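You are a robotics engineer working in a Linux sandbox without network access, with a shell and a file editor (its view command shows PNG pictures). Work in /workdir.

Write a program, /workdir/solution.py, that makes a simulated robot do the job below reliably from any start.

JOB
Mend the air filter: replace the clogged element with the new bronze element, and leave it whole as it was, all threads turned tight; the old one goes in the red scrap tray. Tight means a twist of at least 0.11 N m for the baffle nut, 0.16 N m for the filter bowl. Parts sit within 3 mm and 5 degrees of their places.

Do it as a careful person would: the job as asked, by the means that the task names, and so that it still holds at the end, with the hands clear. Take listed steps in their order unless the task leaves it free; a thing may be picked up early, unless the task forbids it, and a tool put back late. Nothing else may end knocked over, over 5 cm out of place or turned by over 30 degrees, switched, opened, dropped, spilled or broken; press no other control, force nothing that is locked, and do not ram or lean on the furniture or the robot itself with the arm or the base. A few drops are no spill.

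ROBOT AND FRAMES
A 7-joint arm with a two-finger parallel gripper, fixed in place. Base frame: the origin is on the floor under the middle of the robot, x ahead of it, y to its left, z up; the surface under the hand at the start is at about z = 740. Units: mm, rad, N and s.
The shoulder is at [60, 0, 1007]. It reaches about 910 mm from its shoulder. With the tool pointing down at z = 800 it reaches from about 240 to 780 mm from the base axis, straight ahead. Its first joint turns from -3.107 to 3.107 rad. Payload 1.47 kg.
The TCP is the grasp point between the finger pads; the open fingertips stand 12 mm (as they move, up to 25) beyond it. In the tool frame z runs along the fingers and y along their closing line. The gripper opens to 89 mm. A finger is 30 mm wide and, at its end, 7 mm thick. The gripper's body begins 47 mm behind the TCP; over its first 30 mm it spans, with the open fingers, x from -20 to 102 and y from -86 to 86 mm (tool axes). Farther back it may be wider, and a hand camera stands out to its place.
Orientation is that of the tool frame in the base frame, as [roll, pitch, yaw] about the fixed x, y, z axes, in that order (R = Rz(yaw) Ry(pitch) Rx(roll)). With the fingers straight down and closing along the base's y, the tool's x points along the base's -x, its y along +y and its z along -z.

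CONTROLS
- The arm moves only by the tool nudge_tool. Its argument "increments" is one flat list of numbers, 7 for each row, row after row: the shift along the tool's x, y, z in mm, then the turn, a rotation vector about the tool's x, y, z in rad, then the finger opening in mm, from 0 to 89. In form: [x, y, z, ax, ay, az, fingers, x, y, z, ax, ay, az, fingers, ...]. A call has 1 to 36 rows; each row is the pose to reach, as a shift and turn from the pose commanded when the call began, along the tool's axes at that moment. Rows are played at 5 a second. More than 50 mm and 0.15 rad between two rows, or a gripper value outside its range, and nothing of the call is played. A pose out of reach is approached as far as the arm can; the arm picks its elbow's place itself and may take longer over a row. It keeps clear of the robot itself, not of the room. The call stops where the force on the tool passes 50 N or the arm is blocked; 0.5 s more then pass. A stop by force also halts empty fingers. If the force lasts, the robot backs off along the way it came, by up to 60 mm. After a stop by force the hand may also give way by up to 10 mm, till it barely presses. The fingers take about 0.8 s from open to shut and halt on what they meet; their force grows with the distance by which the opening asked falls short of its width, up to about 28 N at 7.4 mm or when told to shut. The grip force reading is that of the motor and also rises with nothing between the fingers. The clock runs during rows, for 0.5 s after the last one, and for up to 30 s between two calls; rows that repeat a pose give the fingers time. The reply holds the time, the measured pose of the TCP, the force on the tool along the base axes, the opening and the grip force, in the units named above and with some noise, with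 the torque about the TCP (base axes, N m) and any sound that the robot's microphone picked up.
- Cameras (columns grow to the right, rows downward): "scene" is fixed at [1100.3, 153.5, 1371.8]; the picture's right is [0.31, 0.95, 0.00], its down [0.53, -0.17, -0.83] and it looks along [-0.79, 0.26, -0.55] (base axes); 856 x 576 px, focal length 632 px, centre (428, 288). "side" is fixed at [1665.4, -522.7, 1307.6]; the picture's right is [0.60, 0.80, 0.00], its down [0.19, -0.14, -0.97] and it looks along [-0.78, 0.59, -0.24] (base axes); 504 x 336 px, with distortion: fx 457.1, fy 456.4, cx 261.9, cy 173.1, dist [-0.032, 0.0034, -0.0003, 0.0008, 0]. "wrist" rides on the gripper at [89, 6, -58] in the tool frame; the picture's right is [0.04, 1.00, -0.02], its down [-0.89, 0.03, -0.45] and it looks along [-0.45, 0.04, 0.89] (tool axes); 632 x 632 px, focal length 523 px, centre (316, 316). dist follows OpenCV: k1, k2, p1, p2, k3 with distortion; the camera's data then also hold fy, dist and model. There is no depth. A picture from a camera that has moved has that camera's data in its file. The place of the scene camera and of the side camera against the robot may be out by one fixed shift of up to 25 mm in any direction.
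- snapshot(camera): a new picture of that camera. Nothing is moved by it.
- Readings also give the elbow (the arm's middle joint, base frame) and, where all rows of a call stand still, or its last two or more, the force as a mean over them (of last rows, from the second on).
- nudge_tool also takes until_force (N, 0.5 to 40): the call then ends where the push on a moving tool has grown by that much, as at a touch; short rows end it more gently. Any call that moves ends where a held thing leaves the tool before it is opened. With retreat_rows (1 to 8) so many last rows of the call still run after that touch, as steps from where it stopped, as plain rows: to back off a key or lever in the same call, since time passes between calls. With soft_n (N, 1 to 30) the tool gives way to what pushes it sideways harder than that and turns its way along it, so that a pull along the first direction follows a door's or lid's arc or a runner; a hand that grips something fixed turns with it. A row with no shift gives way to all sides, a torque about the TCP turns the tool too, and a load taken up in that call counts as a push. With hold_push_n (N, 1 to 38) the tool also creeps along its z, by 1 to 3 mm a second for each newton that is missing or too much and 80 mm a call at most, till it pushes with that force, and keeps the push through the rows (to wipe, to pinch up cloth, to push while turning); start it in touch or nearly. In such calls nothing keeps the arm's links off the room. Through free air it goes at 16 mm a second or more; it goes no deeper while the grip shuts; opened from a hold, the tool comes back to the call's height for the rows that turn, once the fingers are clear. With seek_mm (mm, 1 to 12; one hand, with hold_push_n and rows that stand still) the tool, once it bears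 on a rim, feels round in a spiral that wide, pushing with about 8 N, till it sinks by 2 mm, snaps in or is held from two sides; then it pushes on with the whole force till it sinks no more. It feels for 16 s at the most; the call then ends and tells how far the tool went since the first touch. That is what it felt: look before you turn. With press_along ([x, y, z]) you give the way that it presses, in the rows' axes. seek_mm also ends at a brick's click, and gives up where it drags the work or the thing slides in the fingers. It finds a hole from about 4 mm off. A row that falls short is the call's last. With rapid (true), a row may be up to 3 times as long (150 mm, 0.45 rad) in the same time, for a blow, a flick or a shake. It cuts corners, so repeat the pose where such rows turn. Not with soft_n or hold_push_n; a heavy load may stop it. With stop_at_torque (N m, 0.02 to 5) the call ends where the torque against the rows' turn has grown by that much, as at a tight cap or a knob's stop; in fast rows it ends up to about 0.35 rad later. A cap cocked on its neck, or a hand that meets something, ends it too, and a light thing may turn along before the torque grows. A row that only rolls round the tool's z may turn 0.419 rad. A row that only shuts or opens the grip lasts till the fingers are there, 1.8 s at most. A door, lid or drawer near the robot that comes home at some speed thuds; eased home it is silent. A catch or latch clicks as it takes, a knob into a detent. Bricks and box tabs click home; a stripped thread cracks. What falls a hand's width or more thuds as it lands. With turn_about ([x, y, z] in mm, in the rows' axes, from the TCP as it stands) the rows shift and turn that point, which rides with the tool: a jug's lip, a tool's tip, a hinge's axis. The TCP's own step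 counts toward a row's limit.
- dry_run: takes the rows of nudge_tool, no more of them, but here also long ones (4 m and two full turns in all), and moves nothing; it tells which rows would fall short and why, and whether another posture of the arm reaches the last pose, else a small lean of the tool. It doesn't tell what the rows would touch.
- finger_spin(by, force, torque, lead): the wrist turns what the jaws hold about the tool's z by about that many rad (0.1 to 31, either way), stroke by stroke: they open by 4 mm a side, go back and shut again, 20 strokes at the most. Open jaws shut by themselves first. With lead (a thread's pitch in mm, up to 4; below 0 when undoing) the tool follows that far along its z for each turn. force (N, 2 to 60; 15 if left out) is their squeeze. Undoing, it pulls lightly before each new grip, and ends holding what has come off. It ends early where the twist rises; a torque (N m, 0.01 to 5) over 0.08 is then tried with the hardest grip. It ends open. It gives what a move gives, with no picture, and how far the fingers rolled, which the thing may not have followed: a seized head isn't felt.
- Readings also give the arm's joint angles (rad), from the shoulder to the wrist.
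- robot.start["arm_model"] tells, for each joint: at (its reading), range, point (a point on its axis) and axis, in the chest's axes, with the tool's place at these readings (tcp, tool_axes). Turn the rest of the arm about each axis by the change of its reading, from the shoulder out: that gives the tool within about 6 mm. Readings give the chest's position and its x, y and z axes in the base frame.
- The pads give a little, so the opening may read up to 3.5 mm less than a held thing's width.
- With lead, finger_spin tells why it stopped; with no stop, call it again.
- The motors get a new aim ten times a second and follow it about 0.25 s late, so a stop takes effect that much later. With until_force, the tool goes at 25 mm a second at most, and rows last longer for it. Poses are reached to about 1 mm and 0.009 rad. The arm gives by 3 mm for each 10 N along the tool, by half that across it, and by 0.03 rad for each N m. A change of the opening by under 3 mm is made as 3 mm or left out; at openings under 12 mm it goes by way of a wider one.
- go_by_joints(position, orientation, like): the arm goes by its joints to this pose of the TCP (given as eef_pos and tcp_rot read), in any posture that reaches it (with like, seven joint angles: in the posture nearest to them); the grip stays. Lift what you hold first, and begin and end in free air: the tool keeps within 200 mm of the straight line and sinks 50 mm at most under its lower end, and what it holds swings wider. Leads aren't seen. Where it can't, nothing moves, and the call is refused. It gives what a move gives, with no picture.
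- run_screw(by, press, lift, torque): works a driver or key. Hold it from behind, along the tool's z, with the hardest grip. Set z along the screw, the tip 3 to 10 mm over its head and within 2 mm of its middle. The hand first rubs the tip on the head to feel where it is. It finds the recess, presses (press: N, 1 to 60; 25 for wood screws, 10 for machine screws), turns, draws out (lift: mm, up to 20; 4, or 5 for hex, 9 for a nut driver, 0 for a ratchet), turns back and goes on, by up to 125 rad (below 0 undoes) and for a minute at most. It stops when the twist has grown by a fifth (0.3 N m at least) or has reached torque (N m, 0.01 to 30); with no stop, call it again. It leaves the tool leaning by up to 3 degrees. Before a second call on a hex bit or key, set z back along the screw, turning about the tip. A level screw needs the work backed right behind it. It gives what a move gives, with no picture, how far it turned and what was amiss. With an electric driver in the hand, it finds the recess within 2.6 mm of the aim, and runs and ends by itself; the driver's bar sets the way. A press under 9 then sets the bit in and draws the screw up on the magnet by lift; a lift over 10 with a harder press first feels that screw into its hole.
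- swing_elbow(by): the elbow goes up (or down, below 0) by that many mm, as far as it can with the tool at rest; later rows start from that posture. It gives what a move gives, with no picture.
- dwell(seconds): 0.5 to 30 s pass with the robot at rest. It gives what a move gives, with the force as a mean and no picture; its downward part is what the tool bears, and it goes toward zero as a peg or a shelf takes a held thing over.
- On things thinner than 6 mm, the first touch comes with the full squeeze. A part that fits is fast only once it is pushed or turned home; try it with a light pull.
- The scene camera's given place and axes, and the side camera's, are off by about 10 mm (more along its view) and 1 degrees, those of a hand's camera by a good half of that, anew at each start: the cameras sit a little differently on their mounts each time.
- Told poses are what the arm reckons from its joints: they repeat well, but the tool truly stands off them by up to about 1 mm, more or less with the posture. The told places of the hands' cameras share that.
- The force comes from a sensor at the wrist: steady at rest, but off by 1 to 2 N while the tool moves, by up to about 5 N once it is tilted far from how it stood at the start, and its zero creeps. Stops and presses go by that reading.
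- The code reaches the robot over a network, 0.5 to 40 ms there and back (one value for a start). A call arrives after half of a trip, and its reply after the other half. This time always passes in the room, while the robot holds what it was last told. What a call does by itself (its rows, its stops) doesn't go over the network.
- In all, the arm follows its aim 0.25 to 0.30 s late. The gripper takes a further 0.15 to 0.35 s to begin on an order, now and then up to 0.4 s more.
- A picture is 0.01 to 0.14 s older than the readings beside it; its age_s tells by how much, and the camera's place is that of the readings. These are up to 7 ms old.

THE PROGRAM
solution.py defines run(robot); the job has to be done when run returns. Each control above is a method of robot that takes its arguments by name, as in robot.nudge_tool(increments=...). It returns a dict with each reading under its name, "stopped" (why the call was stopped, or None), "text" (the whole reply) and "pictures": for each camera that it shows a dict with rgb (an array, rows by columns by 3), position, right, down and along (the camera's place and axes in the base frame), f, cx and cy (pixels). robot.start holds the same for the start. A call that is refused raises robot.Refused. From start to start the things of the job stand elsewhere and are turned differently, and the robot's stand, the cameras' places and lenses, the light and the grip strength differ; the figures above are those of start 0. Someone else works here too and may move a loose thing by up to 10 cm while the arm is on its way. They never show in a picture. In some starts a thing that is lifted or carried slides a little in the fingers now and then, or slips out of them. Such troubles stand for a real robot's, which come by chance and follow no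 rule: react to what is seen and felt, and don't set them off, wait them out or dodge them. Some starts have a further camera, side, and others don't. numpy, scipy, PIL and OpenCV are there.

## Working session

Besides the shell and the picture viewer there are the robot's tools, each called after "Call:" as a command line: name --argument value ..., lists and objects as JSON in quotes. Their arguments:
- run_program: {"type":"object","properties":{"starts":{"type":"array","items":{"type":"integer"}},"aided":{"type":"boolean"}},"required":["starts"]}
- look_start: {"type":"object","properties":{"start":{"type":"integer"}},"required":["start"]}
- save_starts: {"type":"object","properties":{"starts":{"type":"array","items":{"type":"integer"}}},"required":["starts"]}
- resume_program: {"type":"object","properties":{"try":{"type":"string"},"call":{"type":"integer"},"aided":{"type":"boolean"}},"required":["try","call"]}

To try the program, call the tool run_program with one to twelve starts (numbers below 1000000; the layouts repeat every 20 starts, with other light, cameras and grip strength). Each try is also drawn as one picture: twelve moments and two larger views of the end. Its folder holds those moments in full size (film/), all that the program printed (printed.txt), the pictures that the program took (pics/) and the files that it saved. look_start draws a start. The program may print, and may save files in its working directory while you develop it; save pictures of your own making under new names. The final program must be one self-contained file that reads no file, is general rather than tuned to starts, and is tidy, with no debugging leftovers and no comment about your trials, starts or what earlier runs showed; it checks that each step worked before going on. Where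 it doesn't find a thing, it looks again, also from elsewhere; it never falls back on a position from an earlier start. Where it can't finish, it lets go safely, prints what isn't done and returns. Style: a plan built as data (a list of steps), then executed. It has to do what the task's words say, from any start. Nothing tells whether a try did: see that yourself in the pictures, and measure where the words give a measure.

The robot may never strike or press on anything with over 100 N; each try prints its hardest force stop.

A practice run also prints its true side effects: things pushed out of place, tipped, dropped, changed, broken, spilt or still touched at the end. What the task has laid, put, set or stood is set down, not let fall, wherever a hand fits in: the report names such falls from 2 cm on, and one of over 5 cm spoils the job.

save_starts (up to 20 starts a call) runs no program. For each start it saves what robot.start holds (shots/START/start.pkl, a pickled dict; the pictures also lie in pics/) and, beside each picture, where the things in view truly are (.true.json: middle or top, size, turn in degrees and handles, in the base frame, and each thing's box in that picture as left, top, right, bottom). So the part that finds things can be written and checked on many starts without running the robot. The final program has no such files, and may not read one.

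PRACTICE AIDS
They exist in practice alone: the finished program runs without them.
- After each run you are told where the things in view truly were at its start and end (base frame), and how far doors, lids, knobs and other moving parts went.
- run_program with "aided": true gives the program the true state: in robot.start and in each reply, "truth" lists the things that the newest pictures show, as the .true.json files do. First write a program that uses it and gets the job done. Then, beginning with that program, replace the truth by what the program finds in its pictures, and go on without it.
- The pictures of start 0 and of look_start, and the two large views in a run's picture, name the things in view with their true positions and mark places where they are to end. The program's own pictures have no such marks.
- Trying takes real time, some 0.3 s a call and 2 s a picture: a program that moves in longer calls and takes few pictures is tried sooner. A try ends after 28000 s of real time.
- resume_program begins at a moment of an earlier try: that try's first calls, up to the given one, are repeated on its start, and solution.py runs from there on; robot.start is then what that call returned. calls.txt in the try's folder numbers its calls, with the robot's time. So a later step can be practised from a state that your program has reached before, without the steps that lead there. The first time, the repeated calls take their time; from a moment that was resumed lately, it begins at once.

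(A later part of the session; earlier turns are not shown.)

```bash
cd /workdir/dev && cat p6_job.py
```

```text
LOW_LEAN = -0.6  # a lying part is taken at this lean, and stood up at a quarter turn more
STROKE = 3.2     # about how far the wrist rolls between two grips when it spins a part


class Grip:
    """A way of closing the jaws on a part, and what follows from it for setting the part down."""

    def __init__(self, part, pose, stance):
        self.part, self.pose, self.stance = part, pose, stance
        x, y, z = pose.axis @ stance.tool
        endwise, righting = abs(y) > 0.7, round(math.atan2(x, -z), 2)
        self.stands = not endwise and -0.65 < righting < 1.1
        self.lean = righting if self.stands else stance.lean
        base = pose.foot if self.stands else at_height(stance.tcp, part.lowest(pose))
        self.base = (base - stance.tcp) @ stance.tool  # what meets the bench, in the tool's axes
        self.coaxial = self.stands and not righting and math.hypot(*self.base[:2]) < 1
        self.width = part.height if endwise else part.width
        self.opening = self.width + (24 if self.coaxial else 13)

    def merit(self, obstacles):
        """That of its stance, less for a shallow grip and for one that has to be changed on the way."""
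        shallow = self.base[2] > self.part.grip + 5
        handling = 30 * (not self.coaxial) + 25 * (not self.stands) + 30 * shallow
        return self.stance.merit(obstacles, self.opening) - handling

    def over(self, point, yaw):
        """The stance that sets the part down at a point."""
        return Stance(point - tool_axes(yaw, self.lean) @ self.base, yaw, self.lean)

    def ease(self, stance, obstacles):
        """The merit of a stance for setting the part down, and for taking it up again if it lies."""
        again = Stance(stance.tcp, stance.yaw + self.pose.bearing - self.stance.yaw, LOW_LEAN)
        return min(s.merit(obstacles, self.width + 20) for s in [stance] + [again] * (not self.stands))

    def ease_at(self, point, obstacles):
        return max(self.ease(self.over(point, yaw), obstacles) for yaw in all_round(point)[2::4])


def grips(part, pose):
    """The ways of gripping a part, with the fingertips clear of what it rests on."""
    def across(pose, along=part.grip):
        yaws = pose.bearing + np.array([0, math.pi]) if pose.tilt else all_round(pose.foot)
        return [(pose, along, yaw) for yaw in yaws]

    holds = across(pose)
    if len(part.pieces) == 1 and pose.tilt > 0.9:
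        holds += across(Pose(pose.foot + pose.axis * part.height, -pose.axis))
        holds += [(pose, part.height / 2, pose.bearing + side * math.pi / 2) for side in (-1, 1)]
    elif len(part.pieces) == 1:
        holds += across(pose, part.height + 10)
    for lean, aside in [*itertools.product((0, 0.3, -0.3), (0, 7, -7)), (0.6, 0), (LOW_LEAN, 0)]:
        for way_up, along, yaw in holds:
            tcp = way_up.foot + way_up.axis * along + heading(yaw) * aside
            floor = part.lowest(pose) + 2 + FINGERTIP * math.cos(lean) + 15 * abs(math.sin(lean))
            yield Grip(part, way_up, Stance(at_height(tcp, max(tcp[2], floor)), yaw, lean))


class Mechanic:
    """The steps of the job. Each finds out how things stand, so it can be tried again."""

    def __init__(self, robot):
        self.arm = Arm(robot)
        self.bench = Bench(self.arm)
        self.grip = None    # while a part is carried
        self.fallen = None  # the part that last left the fingers without being set down

    def survey(self):
        self.bench.survey()

    def set_aside(self, part):
        """If a part is on the filter, take it off and put it on the bench."""
        bench = self.bench
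        if bench.over_filter(bench.locate(part)):
            self.pick(part)
            self.park()
            require(not bench.over_filter(bench.locate(part)), f"the {part.name} is still on the filter")

    def scrap(self, part):
        """Set a part down in the scrap tray, unless that has been done."""
        bench, fallen, self.fallen = self.bench, self.fallen, None
        bench.locate_tray()
        if not bench.in_tray(bench.locate(part)) or fallen == part:
            self.take(part)
            self.set_down(lambda: at_height(bench.tray.mean(0), bench.z + TRAY_FLOOR))
            bench.locate_tray()
            require(bench.in_tray(bench.locate(part)), f"the {part.name} isn't in the tray")

    def mount(self, part):
        """Bring a part from the bench to its place on the filter; screw it tight if it has a thread."""
        self.set_aside(part)
        self.take(part)
        self.lower_onto_filter()
        if part.lead:
            self.tighten(part)
        self.let_go()
        self.check_seat(part)

    def withdraw(self):
        """Let go of anything held, setting it down somewhere else than here, and raise the hand."""
        arm, bench = self.arm, self.bench
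        if self.grip and arm.holds(self.grip.width):
            bench.ground = bench.ground[apart(bench.ground, arm.tcp) > 50]
            self.park()
        elif self.grip:
            self.fallen = self.grip.part
            bench.places[self.fallen] = Pose(at_height(arm.tcp, bench.z), UP)
        if arm.tcp[2] < bench.z + 200 or not arm.opening:
            self.let_go()

    def unload(self):
        """Lower what is held until something bears it, and let go."""
        if self.grip:
            self.arm.move(self.arm.stance.at_height(self.bench.z + FINGERTIP), step=2, touch=4)
        self.let_go()

    def take(self, part):
        """Get a part upright into the upright hand, if need be by way of a better place."""
        self.pick(part)
        for _ in range(3):
            if not self.grip.coaxial:
                self.park()
                self.bench.locate(part)
                self.pick(part)
        require(self.grip.coaxial, f"the {part.name} doesn't stay upright")

    def choose_grip(self, part, threaded):
        """The best way of gripping a part where it was just seen."""
        pose = self.bench.seated(part) if threaded else self.bench.places[part]
        obstacles = self.bench.obstacles_for(part, part.middle(pose))
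        ways = {grip.stance: grip for grip in grips(part, pose) if grip.coaxial or not threaded}
        grip = ways[self.arm.choose(ways, lambda stance: ways[stance].merit(obstacles))]
        require(grip.stance.slack >= 0, f"the {part.name} is out of reach")
        require(grip.stance.clearance(obstacles, grip.opening) > -4, f"the {part.name} is hemmed in")
        return grip

    def pick(self, part):
        """Grip a part, unscrew it if it is on its thread, and lift it."""
        arm, bench = self.arm, self.bench
        threaded = part.lead and bench.on_stud(bench.places[part])
        grip = self.choose_grip(part, threaded)
        pose, stance, arm.opening = grip.pose, grip.stance, grip.opening
        watched = not threaded and not stance.lean
        bench.travel(stance.raised(70))
        if watched:
            seen = bench.refit(part, pose, [bench.sight()])
            require(seen.plausible, f"the {part.name} isn't where it was")
            stance, pose = stance.shifted(part.middle(seen) - part.middle(pose)), seen
        arm.settle(stance.raised(50))
        if arm.move(stance, step=5, touch=6):
            require(arm.tcp[2] < stance.tcp[2] + 8, f"the fingers met something at the {part.name}")
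            stance = stance.at_height(arm.tcp[2] + 1.5)
        arm.settle(stance)
        if watched and grip.coaxial:
            seen = fit(part, [bench.sight()], pose, 8)
            require(seen.plausible and apart(seen.foot, pose.foot) < 3, f"the {part.name} has moved")
        if threaded:
            self.unscrew(part)
        else:
            arm.set_fingers(0)
        require(arm.holds(grip.width), f"the fingers missed the {part.name}")
        self.grip = Grip(part, pose, stance)
        del bench.places[part]
        require(not arm.move(arm.stance.raised(20), step=4, touch=20), f"the {part.name} doesn't come free")
        self.check_grip()

    def check_grip(self):
        require(self.arm.holds(self.grip.width), f"the {self.grip.part.name} slipped out of the fingers")

    def spin(self, part, way, **options):
        """Give a part up to two turns on (way 1) or off (-1). Returns why that stopped, and the mm gained."""
        stop = self.arm.call("finger_spin", by=12.5 * way, force=28, lead=way * part.lead, **options)
        self.arm.opening = 0 if "come off" in stop else part.width + 12
        return stop, abs(self.arm.reply["fingers rolled"]) * part.lead / math.tau

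    def line_up(self, part, gap, roll):
        """Put the open fingers round a part that is about that far from its seat."""
        tcp = self.bench.seated(part).foot + UP * (part.grip + np.clip(gap, 0, part.travel))
        self.arm.settle(Stance(tcp, azimuth(tcp) + roll))

    def unscrew(self, part):
        """Turn a part until it has come off its thread; it is then still held."""
        arm, gap, stop = self.arm, 0.0, ""
        for _ in range(10):
            self.line_up(part, gap, -STROKE / 2)
            if stop:  # it binds: ease it back a little
                arm.set_fingers(0)
                arm.play([[0, 0, 0.1 * k, 0, 0, 0.33 * k] for k in (1, 2, 3)], stop_at_torque=0.3)
            stop, gained = self.spin(part, -1)
            if "come off" in stop:
                return
            gap += gained
        raise Mishap(f"the {part.name} doesn't come off its thread")

    def tighten(self, part):
        """Turn a part down its thread until the twist is there."""
        gap = part.travel
        for _ in range(8):
            stop, gained = self.spin(part, 1, torque=part.twist)
            gap -= gained
            if stop or gap < -4:
                break
            self.line_up(part, gap, STROKE / 2)
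        require("rose to the torque" in stop, f"the {part.name} doesn't get tight")
        require(gap < 0.3 * part.travel, f"the {part.name} jams on its thread")

    def carry_to(self, point):
        """Carry the held part over a point, and look. Returns the stance for setting it there."""
        arm, bench, grip, part = self.arm, self.bench, self.grip, self.grip.part
        obstacles = bench.obstacles_for(part, point)
        yaw = arm.choose([grip.over(point, yaw) for yaw in all_round(point)],
                         lambda stance: grip.ease(stance, obstacles)).yaw
        bench.travel(grip.over(at_height(point, bench.z + 138), yaw), hang=math.hypot(*grip.base, part.radius))
        self.check_grip()
        sight = bench.sight()
        bench.take_stock(sight, but=part)
        if grip.coaxial:  # has it slid down in the fingers?
            foot = arm.tcp + arm.tool @ grip.base
            seen = fit_standing(part, [sight], foot - UP * 5, 0.5, rise=14)
            if seen.plausible and foot[2] - seen.foot[2] > 2.5:
                grip.base[2] += foot[2] - seen.foot[2]
        return grip.over(point, yaw)

    def park(self):
        self.set_down(lambda: self.bench.free_spot(self.grip.ease_at))

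    def set_down(self, choose):
        """Set the held part down at the point that choose gives, once a look shows that it still does."""
        arm, part = self.arm, self.grip.part
        for _ in range(4):
            point = choose()
            stance = self.carry_to(point)
            if apart(choose(), point) < 15:
                break
        require(not arm.move(stance.raised(16), step=8, touch=5), "something is in the way")
        require(arm.move(stance.raised(-14), step=1.5, touch=3), f"nothing bears the {part.name}")
        self.check_grip()
        self.bench.places[part] = Pose(point, UP)
        self.let_go()

    def let_go(self):
        """Open the fingers and lift them clear."""
        arm, self.grip = self.arm, None
        if not arm.opening:
            arm.set_fingers(min(arm.reply["grip_width"] + 20, OPEN))
        arm.move(arm.stance.raised(70), step=15)
        arm.opening = OPEN

    def lower_onto_filter(self):
        """Lower the held part over the stud until it rests on its seat or on the start of its thread."""
        arm, part = self.arm, self.grip.part
        rest = self.bench.seated(part).foot + UP * part.travel
        stance = self.carry_to(rest)
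        if not arm.move(stance.raised(12), step=5, touch=4):
            arm.settle(stance.raised(12))
            arm.move(stance.raised(-10), step=1, touch=3)
        self.check_grip()
        if arm.tcp[2] > stance.tcp[2] + 1.5:
            arm.play(np.zeros((10, 6)), hold_push_n=6, seek_mm=5)
        else:
            arm.play(np.zeros((5, 6)), hold_push_n=6)
        self.check_grip()
        require(np.all(abs(arm.tcp - stance.tcp) < 3), f"the {part.name} doesn't go on")
        self.bench.places[part], self.grip = Pose(rest, UP), None

    def check_seat(self, part):
        """See from two sides that a part sits where it belongs."""
        bench, seat = self.bench, self.bench.seated(part).foot
        sights = [bench.sight_from(seat, roll, part.seat + part.height + 80) for roll in (-1.2, 1.2)]
        pose = fit_standing(part, sights, seat + UP * part.travel / 2, 8, rise=part.travel / 2 + 3)
        require(pose.convincing, f"the {part.name} isn't on the filter")
        bench.places[part] = pose
        error = pose.foot - seat
        require(apart(error, 0) < 2 and abs(error[2]) < 3, f"the {part.name} is off by {error.round(1)} mm")


@dataclass(frozen=True)
class Step:
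    goal: str
    action: Callable
    parts: tuple = ()


PLAN = [
    Step("find the filter and map the bench", Mechanic.survey),
    Step("unscrew the filter bowl and stand it aside", Mechanic.set_aside, (BOWL,)),
    Step("unscrew the baffle nut and lay it aside", Mechanic.set_aside, (NUT,)),
    Step("put the clogged element in the scrap tray", Mechanic.scrap, (OLD,)),
    Step("seat the bronze element", Mechanic.mount, (NEW,)),
    Step("screw the baffle nut on tight", Mechanic.mount, (NUT,)),
    Step("screw the filter bowl on tight", Mechanic.mount, (BOWL,)),
    Step("see that the clogged element is still in the tray", Mechanic.scrap, (OLD,)),
    Step("take the hand clear", Mechanic.withdraw),
]
RECOVERY = 3 * [Step("free the hand", Mechanic.withdraw)] + [Step("unload the hand", Mechanic.unload)]
ATTEMPTS = 6


def attempt(mechanic, step):
    try:
        step.action(mechanic, *step.parts)
        return True
    except (Mishap, mechanic.arm.robot.Refused) as trouble:
        print(f"Trying to {step.goal}: {trouble}.")
        return False


def accomplish(mechanic, step):
    """Try a step until it works, freeing the hand safely after each failure."""
    for _ in range(ATTEMPTS):
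        if attempt(mechanic, step):
            return True
        if not any(attempt(mechanic, remedy) for remedy in RECOVERY):
            break
    return False


def run(robot):
    mechanic = Mechanic(robot)
    for number, step in enumerate(PLAN):
        if not accomplish(mechanic, step):
            print("Not done:", "; ".join(rest.goal for rest in PLAN[number:]))
            return
    print("The filter is mended.")
```

```bash
cd /workdir/dev && cat p2_view.py p3_vision.py
```

```text
class View:
    """A picture and its camera, corrected by the mount's error (shift, turn)."""

    def __init__(self, picture, mount=np.zeros(6)):
        self.picture = picture
        self.rgb = np.asarray(picture["rgb"])
        self.f = picture["f"]
        self.centre = np.array([picture["cx"], picture["cy"]]) - 0.5
        axes = np.column_stack([picture[k] for k in ("right", "down", "along")])
        self.eye = np.asarray(picture["position"]) + axes @ mount[:3]
        self.axes = axes @ Rotation.from_rotvec(mount[3:]).as_matrix()

    def project(self, points):
        seen = (np.asarray(points) - self.eye) @ self.axes
        return self.centre + self.f * seen[..., :2] / np.maximum(seen[..., 2:], 1.0)

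    def on_plane(self, pixels, z):
        flat = (np.asarray(pixels, float) - self.centre) / self.f
        rays = np.concatenate([flat, np.ones_like(flat[..., :1])], -1) @ self.axes.T
        return self.eye + rays * (z - self.eye[2]) / np.minimum(rays[..., 2:], -0.05)

    def shows(self, pixels, margin=0):
        size = np.array(self.rgb.shape[1::-1])
        return ((pixels >= margin) & (pixels <= size - 1 - margin)).all(-1)

    def rectify(self, image, grid):
        """The image's values at the points of a grid, and where there are any."""
        pixels = self.project(grid).astype(np.float32)
        values = cv2.remap(image, pixels[..., 0], pixels[..., 1], cv2.INTER_LINEAR)
        return values, self.shows(pixels, 2)


def level_grid(middle, z, reach, cell):
    steps = np.arange(-reach, reach + cell / 2, cell)
    x, y = np.meshgrid(middle[0] + steps, middle[1] + steps)
    return np.dstack([x, y, np.full_like(x, z)])


def texture_matches(views, middle, z, search):
    """Spots of the bench's wear that two views share: (view, view, pixels, pixels)."""
    grid, half = level_grid(middle, z, 280, 0.8), 24
    maps = []
    for view in views:
        red = np.log(view.rgb[..., 0].astype(np.float32) + 10)
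        flat, valid = view.rectify(red, grid)
        smooth = cv2.GaussianBlur(flat, (0, 0), 7)
        detail = np.clip(cv2.GaussianBlur(flat, (0, 0), 1) - smooth, -0.15, 0.15)
        valid = cv2.erode(valid.astype(np.uint8), np.ones((2 * half + 9,) * 2, np.uint8))
        maps.append((detail, valid))
    matches, edge = [], half + search
    spots = range(edge, len(grid) - edge, 30)
    for i, j in itertools.combinations(range(len(views)), 2):
        (one, valid_one), (two, valid_two) = maps[i], maps[j]
        pairs = []
        for r, c in itertools.product(spots, spots):
            if not (valid_one[r, c] and valid_two[r, c]):
                continue
            score = cv2.matchTemplate(two[r - edge:r + edge + 1, c - edge:c + edge + 1],
                                      one[r - half:r + half + 1, c - half:c + half + 1],
                                      cv2.TM_CCOEFF_NORMED)
            _, best, _, (u, v) = cv2.minMaxLoc(score)
            if best < 0.6 or not (0 < u < 2 * search and 0 < v < 2 * search):
                continue
            around = np.array([score[v, u - 1:u + 2], score[v - 1:v + 2, u]])
            bend = 2 * best - around[:, 0] - around[:, 2]
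            if bend.min() > 0.02:
                shift = np.array([u, v]) - search + (around[:, 2] - around[:, 0]) / (2 * bend)
                pairs.append([grid[r, c], grid[r, c] + [*(0.8 * shift), 0]])
        if pairs:
            pairs = np.array(pairs)
            matches.append((i, j, views[i].project(pairs[:, 0]), views[j].project(pairs[:, 1])))
    return matches


def calibrate(pictures, middle):
    """The hand camera's mount error, the bench's height, and spots that surely lie on the bench.

    Upright views cannot tell a higher camera from a lower bench; a touch settles that later.
    """
    spread = np.array([5, 5, 0.01, 0.01, 0.01, 15])
    level = View(pictures[0]).axes.T[:, :2]

    def unpack(x):
        x = x * spread
        return np.r_[level @ x[:2], x[2:5]], NOMINAL_BENCH + x[5]

    def gaps(x):
        mount, z = unpack(x)
        views = [View(p, mount) for p in pictures]
        return np.concatenate([views[j].project(views[i].on_plane(a, z)) - b
                               for i, j, a, b in matches])

    best = np.zeros(6)
    for search, scales in ((36, (20, 6, 2)), (6, (1, 0.6))):
        mount, z = unpack(best)
        matches = texture_matches([View(p, mount) for p in pictures], middle, z, search)
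        require(matches, "the views of the bench have nothing in common")
        for scale in scales:
            best = least_squares(lambda x: np.r_[gaps(x).ravel(), 0.5 * x], best,
                                 loss="cauchy", f_scale=scale).x
    mount, z = unpack(best)
    spots = np.concatenate([View(pictures[i], mount).on_plane(a, z) for i, _, a, _ in matches])
    return mount, z, spots[np.linalg.norm(gaps(best), axis=1) < 1.5]


def ramp(values, none, full):
    return np.clip((values - none) / (full - none), 0, 1)


class Sight(View):
    """A view with its edges, and with its colours judged against the bench's."""

    def __init__(self, picture, mount, bench_colour):
        super().__init__(picture, mount)
        rgb = cv2.GaussianBlur(self.rgb.astype(np.float32), (0, 0), 1.0)
        tone = np.log((rgb + 4) / (np.float32(bench_colour) + 4))
        light, red, blue = tone[..., 1], tone[..., 0] - tone[..., 1], tone[..., 2] - tone[..., 1]
        yellow = ramp(-blue - 0.6 * red, -0.05, 0.1)
        brass = yellow * ramp(blue, -0.28, -0.45)
        bench = ramp(abs(red), 0.2, 0.12) * ramp(abs(blue), 0.22, 0.14) * ramp(abs(light), 0.55, 0.4)
        self.colours = {
            "blue": ramp(blue - red, 0.22, 0.4) * ramp(blue, 0.06, 0.16),
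            "brass": brass,
            "bronze": brass * ramp(red, 0.3, 0.42),
            "red": ramp(red, 0.45, 0.6) * (1 - yellow),
            "white": ramp(light, 0.25, 0.5) * ramp(blue, -0.42, -0.3)
            * ramp(red, 0.52, 0.42) * ramp(red, 0.04, 0.12),
            "dark": ramp(light, -0.3, -0.5) * ramp(red, 0.1, 0.2) * ramp(red, 0.75, 0.55) * (1 - brass),
            "paper": 0.65 * ramp(light, 0.15, 0.45) + 0.35 * (1 - bench),
            "bench": bench,
        }
        dx, dy = (cv2.Sobel(tone, cv2.CV_32F, *d, scale=1 / 8) for d in ((1, 0), (0, 1)))
        self.slopes = np.dstack([(dx * dx).sum(2), (dx * dy).sum(2), (dy * dy).sum(2)])

    def colour_at(self, colour, points):
        return self.rectify(self.colours[colour], points)

    def edge_at(self, points, tangents):
        """How clearly an edge runs through each point along its tangent, from 0 to 1."""
        slopes, shown = self.rectify(self.slopes, points)
        xx, xy, yy = np.moveaxis(slopes, -1, 0)
        u, v = np.moveaxis(unit(self.project(points + tangents) - self.project(points)), -1, 0)
        lengthwise = np.maximum(xx * u * u + 2 * xy * u * v + yy * v * v, 0)
        step = np.maximum(np.sqrt(np.maximum(xx + yy - lengthwise, 0)) - np.sqrt(lengthwise), 0)
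        return step / (step + 0.06), shown

    def blobs(self, colour, z, least, most):
        """Outlines of one colour, largest first, that cover least to most mm² at height z."""
        mask = cv2.morphologyEx((self.colours[colour] > 0.5).astype(np.uint8),
                                cv2.MORPH_OPEN, np.ones((2, 2), np.uint8))
        found = []
        for contour in cv2.findContours(mask, cv2.RETR_EXTERNAL, cv2.CHAIN_APPROX_SIMPLE)[0]:
            pixels = cv2.convexHull(contour)[:, 0]
            area = cv2.contourArea(self.on_plane(pixels, z)[:, :2].astype(np.float32))
            if least < area < most:
                found.append((area, pixels))
        return [pixels for _, pixels in sorted(found, key=lambda b: -b[0])]


def mean_shown(values, shown, least=0.6):
    """The mean over each row's visible points; a row that is mostly hidden counts for less."""
    return (values * shown).sum(1) / np.maximum(shown.sum(1), least * shown.shape[1])


def likeness(part, sight, foot, axis):
    """How well the part's edges and colours match the sight, for each of many poses."""
    foot, axis = foot[:, None], axis[:, None]
    height = ((sight.eye - foot) * axis).sum(-1, keepdims=True)
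    aside = sight.eye - foot - height * axis
    near = unit(aside)
    across = np.cross(axis, near)
    distance = np.linalg.norm(aside, axis=-1, keepdims=True)

    def spread(count, start=-1.0, stop=1.0):
        return np.linspace(start, stop, count)[None, :, None]

    def ring(radius, z, angles):
        cos, sin = np.cos(angles), np.sin(angles)
        return foot + axis * z + radius * (cos * near + sin * across), cos * across - sin * near

    lines, tints = [], []
    for colour, radius, low, high, bore in part.pieces:
        flank = np.arccos(np.minimum(radius / distance, 0.95))
        along = spread(int((high - low) / (3 if colour else 5)) + 1, low + 1.5, high - 1.5)
        for side in (-flank, flank):
            points = ring(radius, along, side)[0]
            lines.append((points, np.broadcast_to(axis, points.shape)))
        if colour is None:
            continue
        front = np.where(height > (low + high) / 2, high, low)
        back = low + high - front
        covered = (colour == "blue") & (front == high)
        end_on = (abs(height - front) > 0.35 * distance) & ~covered
        arc = spread(int(np.clip(1.5 * radius, 10, 24)))
        rim = np.where(end_on, 3 * arc, flank * arc)
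        lines += [ring(radius, back, flank * arc), ring(radius, front, rim)]
        skin = [ring(radius, low + (high - low) * k, 0.85 * flank * spread(7))[0] for k in (0.25, 0.75)]
        if bore:
            lines.append(ring(np.where(end_on, bore, radius), np.where(end_on, front, back), rim))
            face = np.where(end_on, front, 0.9 * front + 0.1 * back)
            skin.append(ring(np.where(end_on, (radius + bore) / 2, radius), face, rim)[0])
        halo = [ring(radius + 4, spread(4, low, high), side)[0] for side in (-flank, flank)]
        halo.append(ring(radius + 2, back + 4 * np.sign(back - front), flank * spread(5))[0])
        inside, outside = (mean_shown(*sight.colour_at(colour, np.hstack(p))) for p in (skin, halo))
        tints.append(inside * (1 - outside))
    edges = mean_shown(*sight.edge_at(*(np.concatenate(c, 1) for c in zip(*lines))))
    return edges, np.average(tints, axis=0, weights=[2, 0.5, 0.5][:len(tints)])


def optimise(score, start, spread, count):
    """The best parameters within about the spread of the start, by a narrowing random search."""
    random = np.random.default_rng(0)
    spread = np.array(spread, float)
    tries = start + spread * random.uniform(-1, 1, (3 * count, len(spread)))
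    for _ in range(9):
        best = tries[np.argsort(-score(tries))[:count // 25]]
        spread = spread * 0.55
        steps = 0.25 * spread * random.normal(size=(count // 2, len(spread)))
        mixes = best[random.integers(len(best), size=(3, count // 2))]
        tries = np.r_[best, mixes[0] + 0.4 * (mixes[1] - mixes[2]) + steps]
    return tries[np.argmax(score(tries))]


@dataclass
class Pose:
    foot: np.ndarray
    axis: np.ndarray
    score: float = 0.0
    plausible: bool = False   # enough of it shows where it is expected
    convincing: bool = False  # both its edges and its colour show

    @property
    def tilt(self):
        return math.acos(np.clip(self.axis[2], -1, 1))

    @property
    def bearing(self):
        return math.atan2(self.axis[1], self.axis[0])


def best_of(poses):
    """The convincing poses, best first."""
    return sorted((pose for pose in poses if pose.convincing), key=lambda pose: -pose.score)


def fit(part, sights, guess, shift, rise=0, turn=0, tip=0):
    """The pose that matches the sights best, within about so much of a guess."""
    def poses(rows):
        tilt = guess.tilt + rows[:, 4:]
        axis = heading(guess.bearing + rows[:, 3]) * np.sin(tilt) + UP * np.cos(tilt)
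        return part.middle(guess) + rows[:, :3] - axis * part.pieces[0][3] / 2, axis

    def match(rows):
        return np.mean([likeness(part, sight, *poses(rows)) for sight in sights], axis=0)

    best = optimise(lambda rows: [1, 0.4] @ match(rows), 0, [shift, shift, rise, turn, tip], 2500 if tip else 700)[None]
    (foot,), (axis,) = poses(best)
    edges, tint = match(best)[:, 0]
    score = edges + 0.4 * tint
    return Pose(foot, axis, score, score > part.crisp, edges > part.crisp and tint > 0.2)


def fit_standing(part, sights, point, shift, rise=0):
    return fit(part, sights, Pose(point, UP), shift, rise)


def fit_lying(part, sights, point, shift, rise=0, tip=0):
    """The pose of a part on its side, with the middle of its first piece about over the point."""
    guess = Pose(point + [-part.pieces[0][3] / 2, 0, part.radius], unit(np.array([1, 0, -part.taper])))
    return fit(part, sights, guess, shift, rise, math.pi, tip)


RESTING = (fit_standing, fit_lying)


def leaflet_face(origin, x, width, slope):
    """Points on the leaning leaflet, for each row x of: its facing, distance and side shift."""
    width, slope = (g.reshape(1, -1, 1) for g in np.meshgrid(width, slope))
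    back = heading(x[:, :1])
    return (origin + back * (x[:, 1:2, None] + 0.45 * slope) + UP * 0.89 * np.maximum(slope, 0)
            + np.cross(back, UP) * (x[:, 2:, None] + width))


def fit_leaflet(sights, origin):
    """Points all over the leaflet that stands behind the origin; none if it isn't there."""
    def share(colour, x, width, slope):
        points = leaflet_face(origin, x, width, slope)
        values, shown = zip(*(sight.colour_at(colour, points) for sight in sights))
        return mean_shown(np.hstack(values), np.hstack(shown), least=0.25)

    def score(x):
        width, slope = np.linspace(-200, 200, 9), [8, 40, 90]
        sides = share("paper", x, [-200, 200], slope) - share("paper", x, [-225, 225], slope)
        return share("paper", x, width, slope) * share("bench", x, width, [-12, -50]) + 0.3 * sides

    best = optimise(score, np.array([azimuth(origin), 200, 0]), [1.3, 160, 320], count=2000)[None]
    points = leaflet_face(origin, best, np.linspace(-215, 215, 30), np.linspace(0, 300, 21))[0]
    return points if score(best)[0] > 0.5 else points[:0]


def fit_housing(sights, origin):
    """Points on the tops of the filter's plate, ports, body and stud, turned as its brass ports show."""
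    def slab(angle, half_length, half_width, z):
        x, y = np.meshgrid(*(np.linspace(-half, half, half // 4 + 2) for half in (half_length, half_width)))
        return origin + Rotation.from_euler("z", angle).apply(np.c_[x.ravel(), y.ravel(), np.full(x.size, z)])

    angles = np.linspace(0, math.pi, 90)
    ports = np.array([slab(angle, 54, 8, 30) for angle in angles])
    brass = sum(np.prod(sight.colour_at("brass", ports), axis=0).sum(1) for sight in sights)
    sizes = (75, 45, 8), (56, 9, 38), (31, 31, 48), (20, 20, 58), (4, 4, 112)
    return np.concatenate([slab(angles[np.argmax(brass)], *size) for size in sizes])
```

```bash
cd /workdir/dev && cat debug.py drops.py build.sh tr.sh view.py; ls ../runs/029_start155; wc -l ../runs/029_start155/trace.txt; grep -n "Trying\|DROP" ../runs/029_start15[3-7]/trace.txt | cut -c1-220
```

```text
# ---------------- development hooks (not part of the final program) ----------------
import pickle as _pk, traceback as _tb, sys as _sys
_TRUTH, _LOG, _LINES, _REF, _POS = {}, [], [], {}, {}
_M = [None]
def _say(*a, show=False):
    line = ' '.join(str(np.round(x, 1)) if isinstance(x, (np.ndarray, float)) else str(x) for x in a)
    _LINES.append(line)
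    if show: print(line)
def _foot(name):
    t = _TRUTH.get(name)
    return None if t is None else np.array([*t['centre'][:2], t['foot_top_z'][0]], float)
def _note(rep):
    t = rep.get('truth')
    if t:
        for th in (t['things'] if isinstance(t, dict) else t): _TRUTH[th['name']] = th
_call = Arm.call
def _dcall(self, control, **kw):
    stop = _call(self, control, **kw); _note(self.reply); r = self.reply; m = _M[0]
    who = _who()
    extra = {k: v for k, v in kw.items() if k != 'increments'}
    _say(f"{r['time']:.1f}", control, '>'.join(who), extra or '', self.tcp - [0, 0, m.bench.z], 'w', r['grip_width'], r['grasp_force'], 'F', r['wrist_force'], 'Tz', r['wrist_torque'][2], 'j', self.joints[[0,1,2,4,5,6]], 'ln%.1f' % self.stance.lean, r.get('fingers rolled', ''), stop)
    if 'hold_push_n' in kw: _say('     ', ' | '.join(l for l in r['text'].split('\n') if not l.startswith(('time','eef','tcp','wrist_','joint','elbow','chest','grip_w','grasp_f','truth')))[:300])
    _watch(self, r)
    return stop
def _watch(self, rep):
    m = _M[0]; r = self.reply
    t = rep.get('truth') or []
    for t in (t['things'] if isinstance(t, dict) else t):
        n = t['name']; c = np.array(t.get('centre', t.get('top')), float)
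        if m.grip and m.grip.part.name == n:
            _POS.pop(n, None)
            if 'pictures' not in rep or not rep['pictures']: continue
            if not m.grip.stands: continue
            o = self.tool.T @ (c - self.tcp) - (m.grip.base - np.array([-math.sin(m.grip.lean), 0, math.cos(m.grip.lean)]) * m.grip.part.height / 2)
            _say('   in hand', n, o, 'tilt', t['tilt'], 't', r['time'], show=np.linalg.norm(o) > 3.5 or 2 < t['tilt'] < 178)
        elif rep.get('pictures'):
            if n in _POS and apart(c, _POS[n]) > 6: _say('MOVED', n, _POS[n], c, 'tilt', t.get('tilt'), 't', r['time'], 'tcp', self.tcp, show=True)
            _POS[n] = c
def _who(): return [f.name for f in _tb.extract_stack()[:-2] if f.name not in ('play', '_dplay', 'accomplish', 'call', 'run', '<module>', '<genexpr>', 'attempt', '_run', 'picture', '<listcomp>', 'wrapped', '_run_code', '_run_module_as_main', '_run_module_code', 'run_path', 'picture_from', 'sight_from', 'sight')][-3:]
def _picture(self, camera='wrist'):
        rep = self.robot.snapshot(camera=camera); _note(rep); r = self.reply; m = _M[0]; who = _who()
        pic = dict(rep['pictures'][camera]); pic['rgb'] = cv2.imencode('.jpg', pic['rgb'], [cv2.IMWRITE_JPEG_QUALITY, 98, cv2.IMWRITE_JPEG_SAMPLING_FACTOR, cv2.IMWRITE_JPEG_SAMPLING_FACTOR_444])[1]
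        _LOG.append(dict(tag='>'.join(who), cam=camera, pic=pic, p=self.tcp, R=self.tool, w=r['grip_width'], known=dict(_TRUTH), time=r['time'], held=m.grip and m.grip.part.name))
        _say('   picture', len(_LOG) - 1, camera, '>'.join(who))
        _watch(self, rep)
        return rep['pictures'][camera]
Arm.call = _dcall; Arm.picture = _picture
_fit = fit
def fit(part, sights, guess, *a, **k):
    pose = _fit(part, sights, guess, *a, **k); t = _TRUTH.get(part.name)
    _say('   fit', _who()[-2:], part.name, len(sights), pose.foot, 'tilt %.0f' % math.degrees(pose.tilt), 'score %.2f' % pose.score, int(pose.plausible) + int(pose.convincing), *(('err', pose.foot + pose.axis * part.height / 2 - t['centre'], t['tilt']) if t else ()))
    return pose
_run = run
def run(robot):
    _note(robot.start)
    init = Mechanic.__init__
    def wrapped(self, robot): init(self, robot); _M[0] = self
    Mechanic.__init__ = wrapped
    try: _run(robot)
    except Exception: print(_tb.format_exc()[-260:])
    finally:
        b = _M[0].bench
        if 'filter bowl' in _TRUTH and b.filter is not None:
            e = [e for e in _LOG if 'bronze element' in e['known']][0]['known']
            print('filter err', np.round(b.filter[:2] - e['filter bowl']['centre'][:2], 1), 'z err', round(b.z - e['bronze element']['foot_top_z'][0], 1), 'time', _M[0].arm.reply['time'], 'pics', len(_LOG))
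        open('trace.txt', 'w').write('\n'.join(_LINES))
        _pk.dump(dict(log=_LOG, T=b.z, F=None if b.filter is None else b.filter[:2], mount=b.mount, colour=b.colour, leaflet=b.leaflet, ground=b.ground, tray=b.tray), open('log.pkl', 'wb'))
# fault injection: the part is let fall once in each step, while the hand moves
_RNG = [None]; _DROP = [None]; _DONE = set()
_attempt = attempt
def attempt(mechanic, step):
    if _RNG[0] is None: _RNG[0] = np.random.default_rng(int(np.asarray(mechanic.arm.robot.start['pictures']['wrist']['rgb']).sum()))
    _DROP[0] = None
    if step.parts and step.goal not in _DONE and not step.goal.startswith('see'):
        _DONE.add(step.goal); _DROP[0] = _RNG[0].uniform(30, 330)
    _say('STEP', step.goal)
    return _attempt(mechanic, step)
_play = Arm.play
def _dplay(self, rows, **options):
    m = _M[0]
    if _DROP[0] is not None and m.grip and 'hold_push_n' not in options:
        rows = np.array(rows, float); run = np.cumsum(np.linalg.norm(np.diff(np.r_[np.zeros((1, 6)), rows][:, :3], axis=0), axis=1))
        if run[-1] < _DROP[0]: _DROP[0] -= run[-1]
        else:
            rng, part = _RNG[0], m.grip.part
            k = int(np.argmax(run >= _DROP[0])); _DROP[0] = None
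            rows = rows[:k + 2].copy(); kick = rng.normal(size=2) * 0.03
            n = len(rows); rows[:, 3:5] += np.minimum(np.arange(1, n + 1), 4)[:, None] * np.clip(kick, -0.04, 0.04)
            inc = [float(v) for i, r in enumerate(rows) for v in (*r, m.grip.width + 14 if i >= k - 2 else 0)]
            self.call('nudge_tool', increments=inc, **options)
            m.grip.stands = False
            self.set_fingers(0); self.call('dwell', seconds=1); self.picture('scene'); self.picture()
            t = _TRUTH[part.name]
            _say('DROP', part.name[:7], (self.tcp - m.bench.filter).round().astype(int), '->', (np.array(t['centre']) - m.bench.filter).round().astype(int), t['tilt'], 't', int(self.reply['time']), show=True)
            m.grip.stands = False
            raise Mishap('drop')
    return _play(self, rows, **options)
Arm.play = _dplay
_print = print
def print(*a):
    if ': drop.' not in str(a[0]): _print(*[str(x).replace('Trying to ', '').replace('; the commanded pose is now the measured one', '').replace('the arm stopped: stopped in ', '') for x in a])
#!/bin/bash
# build.sh [extra files]: assemble solution.py
cd /workdir/dev; cat p0_head.py p1_parts.py p2_view.py p3_vision.py p4_arm.py p5_bench.py p6_job.py "$@" > ../solution.py; python3 -m py_compile ../solution.py && wc -l ../solution.py
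python3 lint.py
#!/bin/bash
# tr.sh run from to
grep -n "" /workdir/runs/$1/trace.txt | sed -n "$2,$3p" | grep -v "settle>move\|travel>move" | sed 's/nudge_tool //; s/_run_module_as_main>//; s/; the commanded.*//; s/the force on the tool changed by as much as was asked/TOUCH/; s/until_force/uf/' | cut -c1-${4:-210}
from data import *
import sys
exec(''.join(open('/workdir/dev/'+f).read() for f in 'p0_head.py p1_parts.py p2_view.py p3_vision.py p4_arm.py p5_bench.py p6_job.py'.split()))
PARTS={p.name:p for p in (BOWL,NUT,OLD,NEW)}
def bench_of(d):
    b=Bench(None); b.z=d['T']; b.filter=np.array([*d['F'],d['T']]); b.colour=d['colour']; b.mount=d['mount']; b.leaflet=d['leaflet']; b.ground=d['ground']; b.tray=d.get('tray'); return b
def sight_of(d,i):
    e=d['log'][i]; return Sight(e['pic'],d['mount'],d['colour']) if e['cam']=='wrist' else scene_sight(e['pic'])
def draw(s,part,pose,k=1.5):
    im=cv2.resize(s.rgb,None,fx=3,fy=3,interpolation=cv2.INTER_CUBIC); pts=[]
    old=s.edge_at
    def spy(p,t): pts.append(s.project(p)[0]); return old(p,t)
    s.edge_at=spy; likeness(part,s,pose.foot[None],pose.axis[None]); del s.edge_at
    P=np.concatenate(pts)*3+1; r=np.ptp(P,axis=0).max()*k/2
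    for u in P: cv2.circle(im,(int(u[0]),int(u[1])),max(1,int(r/120)),(0,255,0),-1)
    c=(P.min(0)+P.max(0))/2
    return cv2.getRectSubPix(im,(int(2*r),int(2*r)),tuple(map(float,c)))
if __name__=='__main__':
    d=load(f'/workdir/runs/{sys.argv[1]}/log.pkl'); ims=[]; col=sys.argv[2]
    for i in map(int,sys.argv[3:]):
        S=sight_of(d,i); im=S.rgb.copy()
        if col!='-':
            m=S.colours[col]>0.5; cs=cv2.findContours(m.astype(np.uint8),cv2.RETR_LIST,cv2.CHAIN_APPROX_NONE)[0]; cv2.drawContours(im,cs,-1,(0,255,255),1)
        cv2.putText(im,str(i),(5,25),0,0.9,(255,255,0),2); ims.append(im)
    n=min(len(ims),4); sheet(ims,n,min(632,1880//n),'/workdir/tmp/a.png')
calls.txt
film
film.png
log.pkl
pics
printed.txt
solution.py
trace.txt
354 ../runs/029_start155/trace.txt
../runs/029_start153/trace.txt:89:DROP filter  [ -1   1 208] -> [  1   0 105] 0 t 160
../runs/029_start153/trace.txt:182:DROP baffle  [  34 -142  134] -> [  24 -124    6] 180 t 494
../runs/029_start153/trace.txt:252:DROP clogged [159  42  90] -> [161  83  18] 90 t 557
../runs/029_start153/trace.txt:322:DROP bronze  [ 50 -20 168] -> [179 -74  13] 90 t 609
../runs/029_start153/trace.txt:578:DROP filter  [ -1  -1 206] -> [ 64 -79  29] 101 t 1054
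../runs/029_start154/trace.txt:80:DROP filter  [  0   1 187] -> [  0   1 106] 0 t 160
../runs/029_start154/trace.txt:174:DROP baffle  [  9  88 165] -> [  7  68 146] 0 t 471
../runs/029_start154/trace.txt:222:DROP clogged [ 75  30 169] -> [ 0  0 78] 0 t 508
../runs/029_start154/trace.txt:603:DROP bronze  [152  -9 169] -> [227 -13  20] 0 t 880
../runs/029_start154/trace.txt:842:DROP baffle  [ 10  98 136] -> [  5 113   6] 0 t 1151
../runs/029_start154/trace.txt:926:DROP filter  [  0   0 206] -> [117 -44  29] 100 t 1401
../runs/029_start155/trace.txt:87:DROP filter  [-44 -51 208] -> [-415  -27   26] 93 t 258
../runs/029_start155/trace.txt:199:DROP baffle  [ -97 -111  165] -> [ -2   0 146] 0 t 556
../runs/029_start155/trace.txt:259:DROP clogged [203 -68 168] -> [-1  0 78] 0 t 604
../runs/029_start156/trace.txt:71:DROP filter  [157 -61 209] -> [ 125 -153   27] 93 t 129
../runs/029_start156/trace.txt:123:DROP baffle  [111  90 165] -> [96 81  7] 0 t 309
../runs/029_start156/trace.txt:169:DROP clogged [111  33 169] -> [184  69  14] 90 t 344
../runs/029_start156/trace.txt:499:DROP baffle  [ 97  81 165] -> [90 80  7] 0 t 659
../runs/029_start156/trace.txt:584:DROP filter  [ 128 -139  173] -> [ 386 -123 -713] 93 t 910
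../runs/029_start157/trace.txt:80:DROP filter  [106  81 209] -> [ 90 146  43] 74 t 184
../runs/029_start157/trace.txt:138:DROP baffle  [-87 123 164] -> [-65 107   8] 0 t 387
../runs/029_start157/trace.txt:204:DROP clogged [153 -41 138] -> [137  -7  19] 90 t 438
../runs/029_start157/trace.txt:516:DROP bronze  [  61 -108  111] -> [  15 -113   15] 90 t 764
../runs/029_start157/trace.txt:680:DROP baffle  [-27  42 165] -> [-42  52  13] 163 t 952
../runs/029_start157/trace.txt:799:DROP filter  [ 88 151 165] -> [ 72 112  28] 93 t 1251
```

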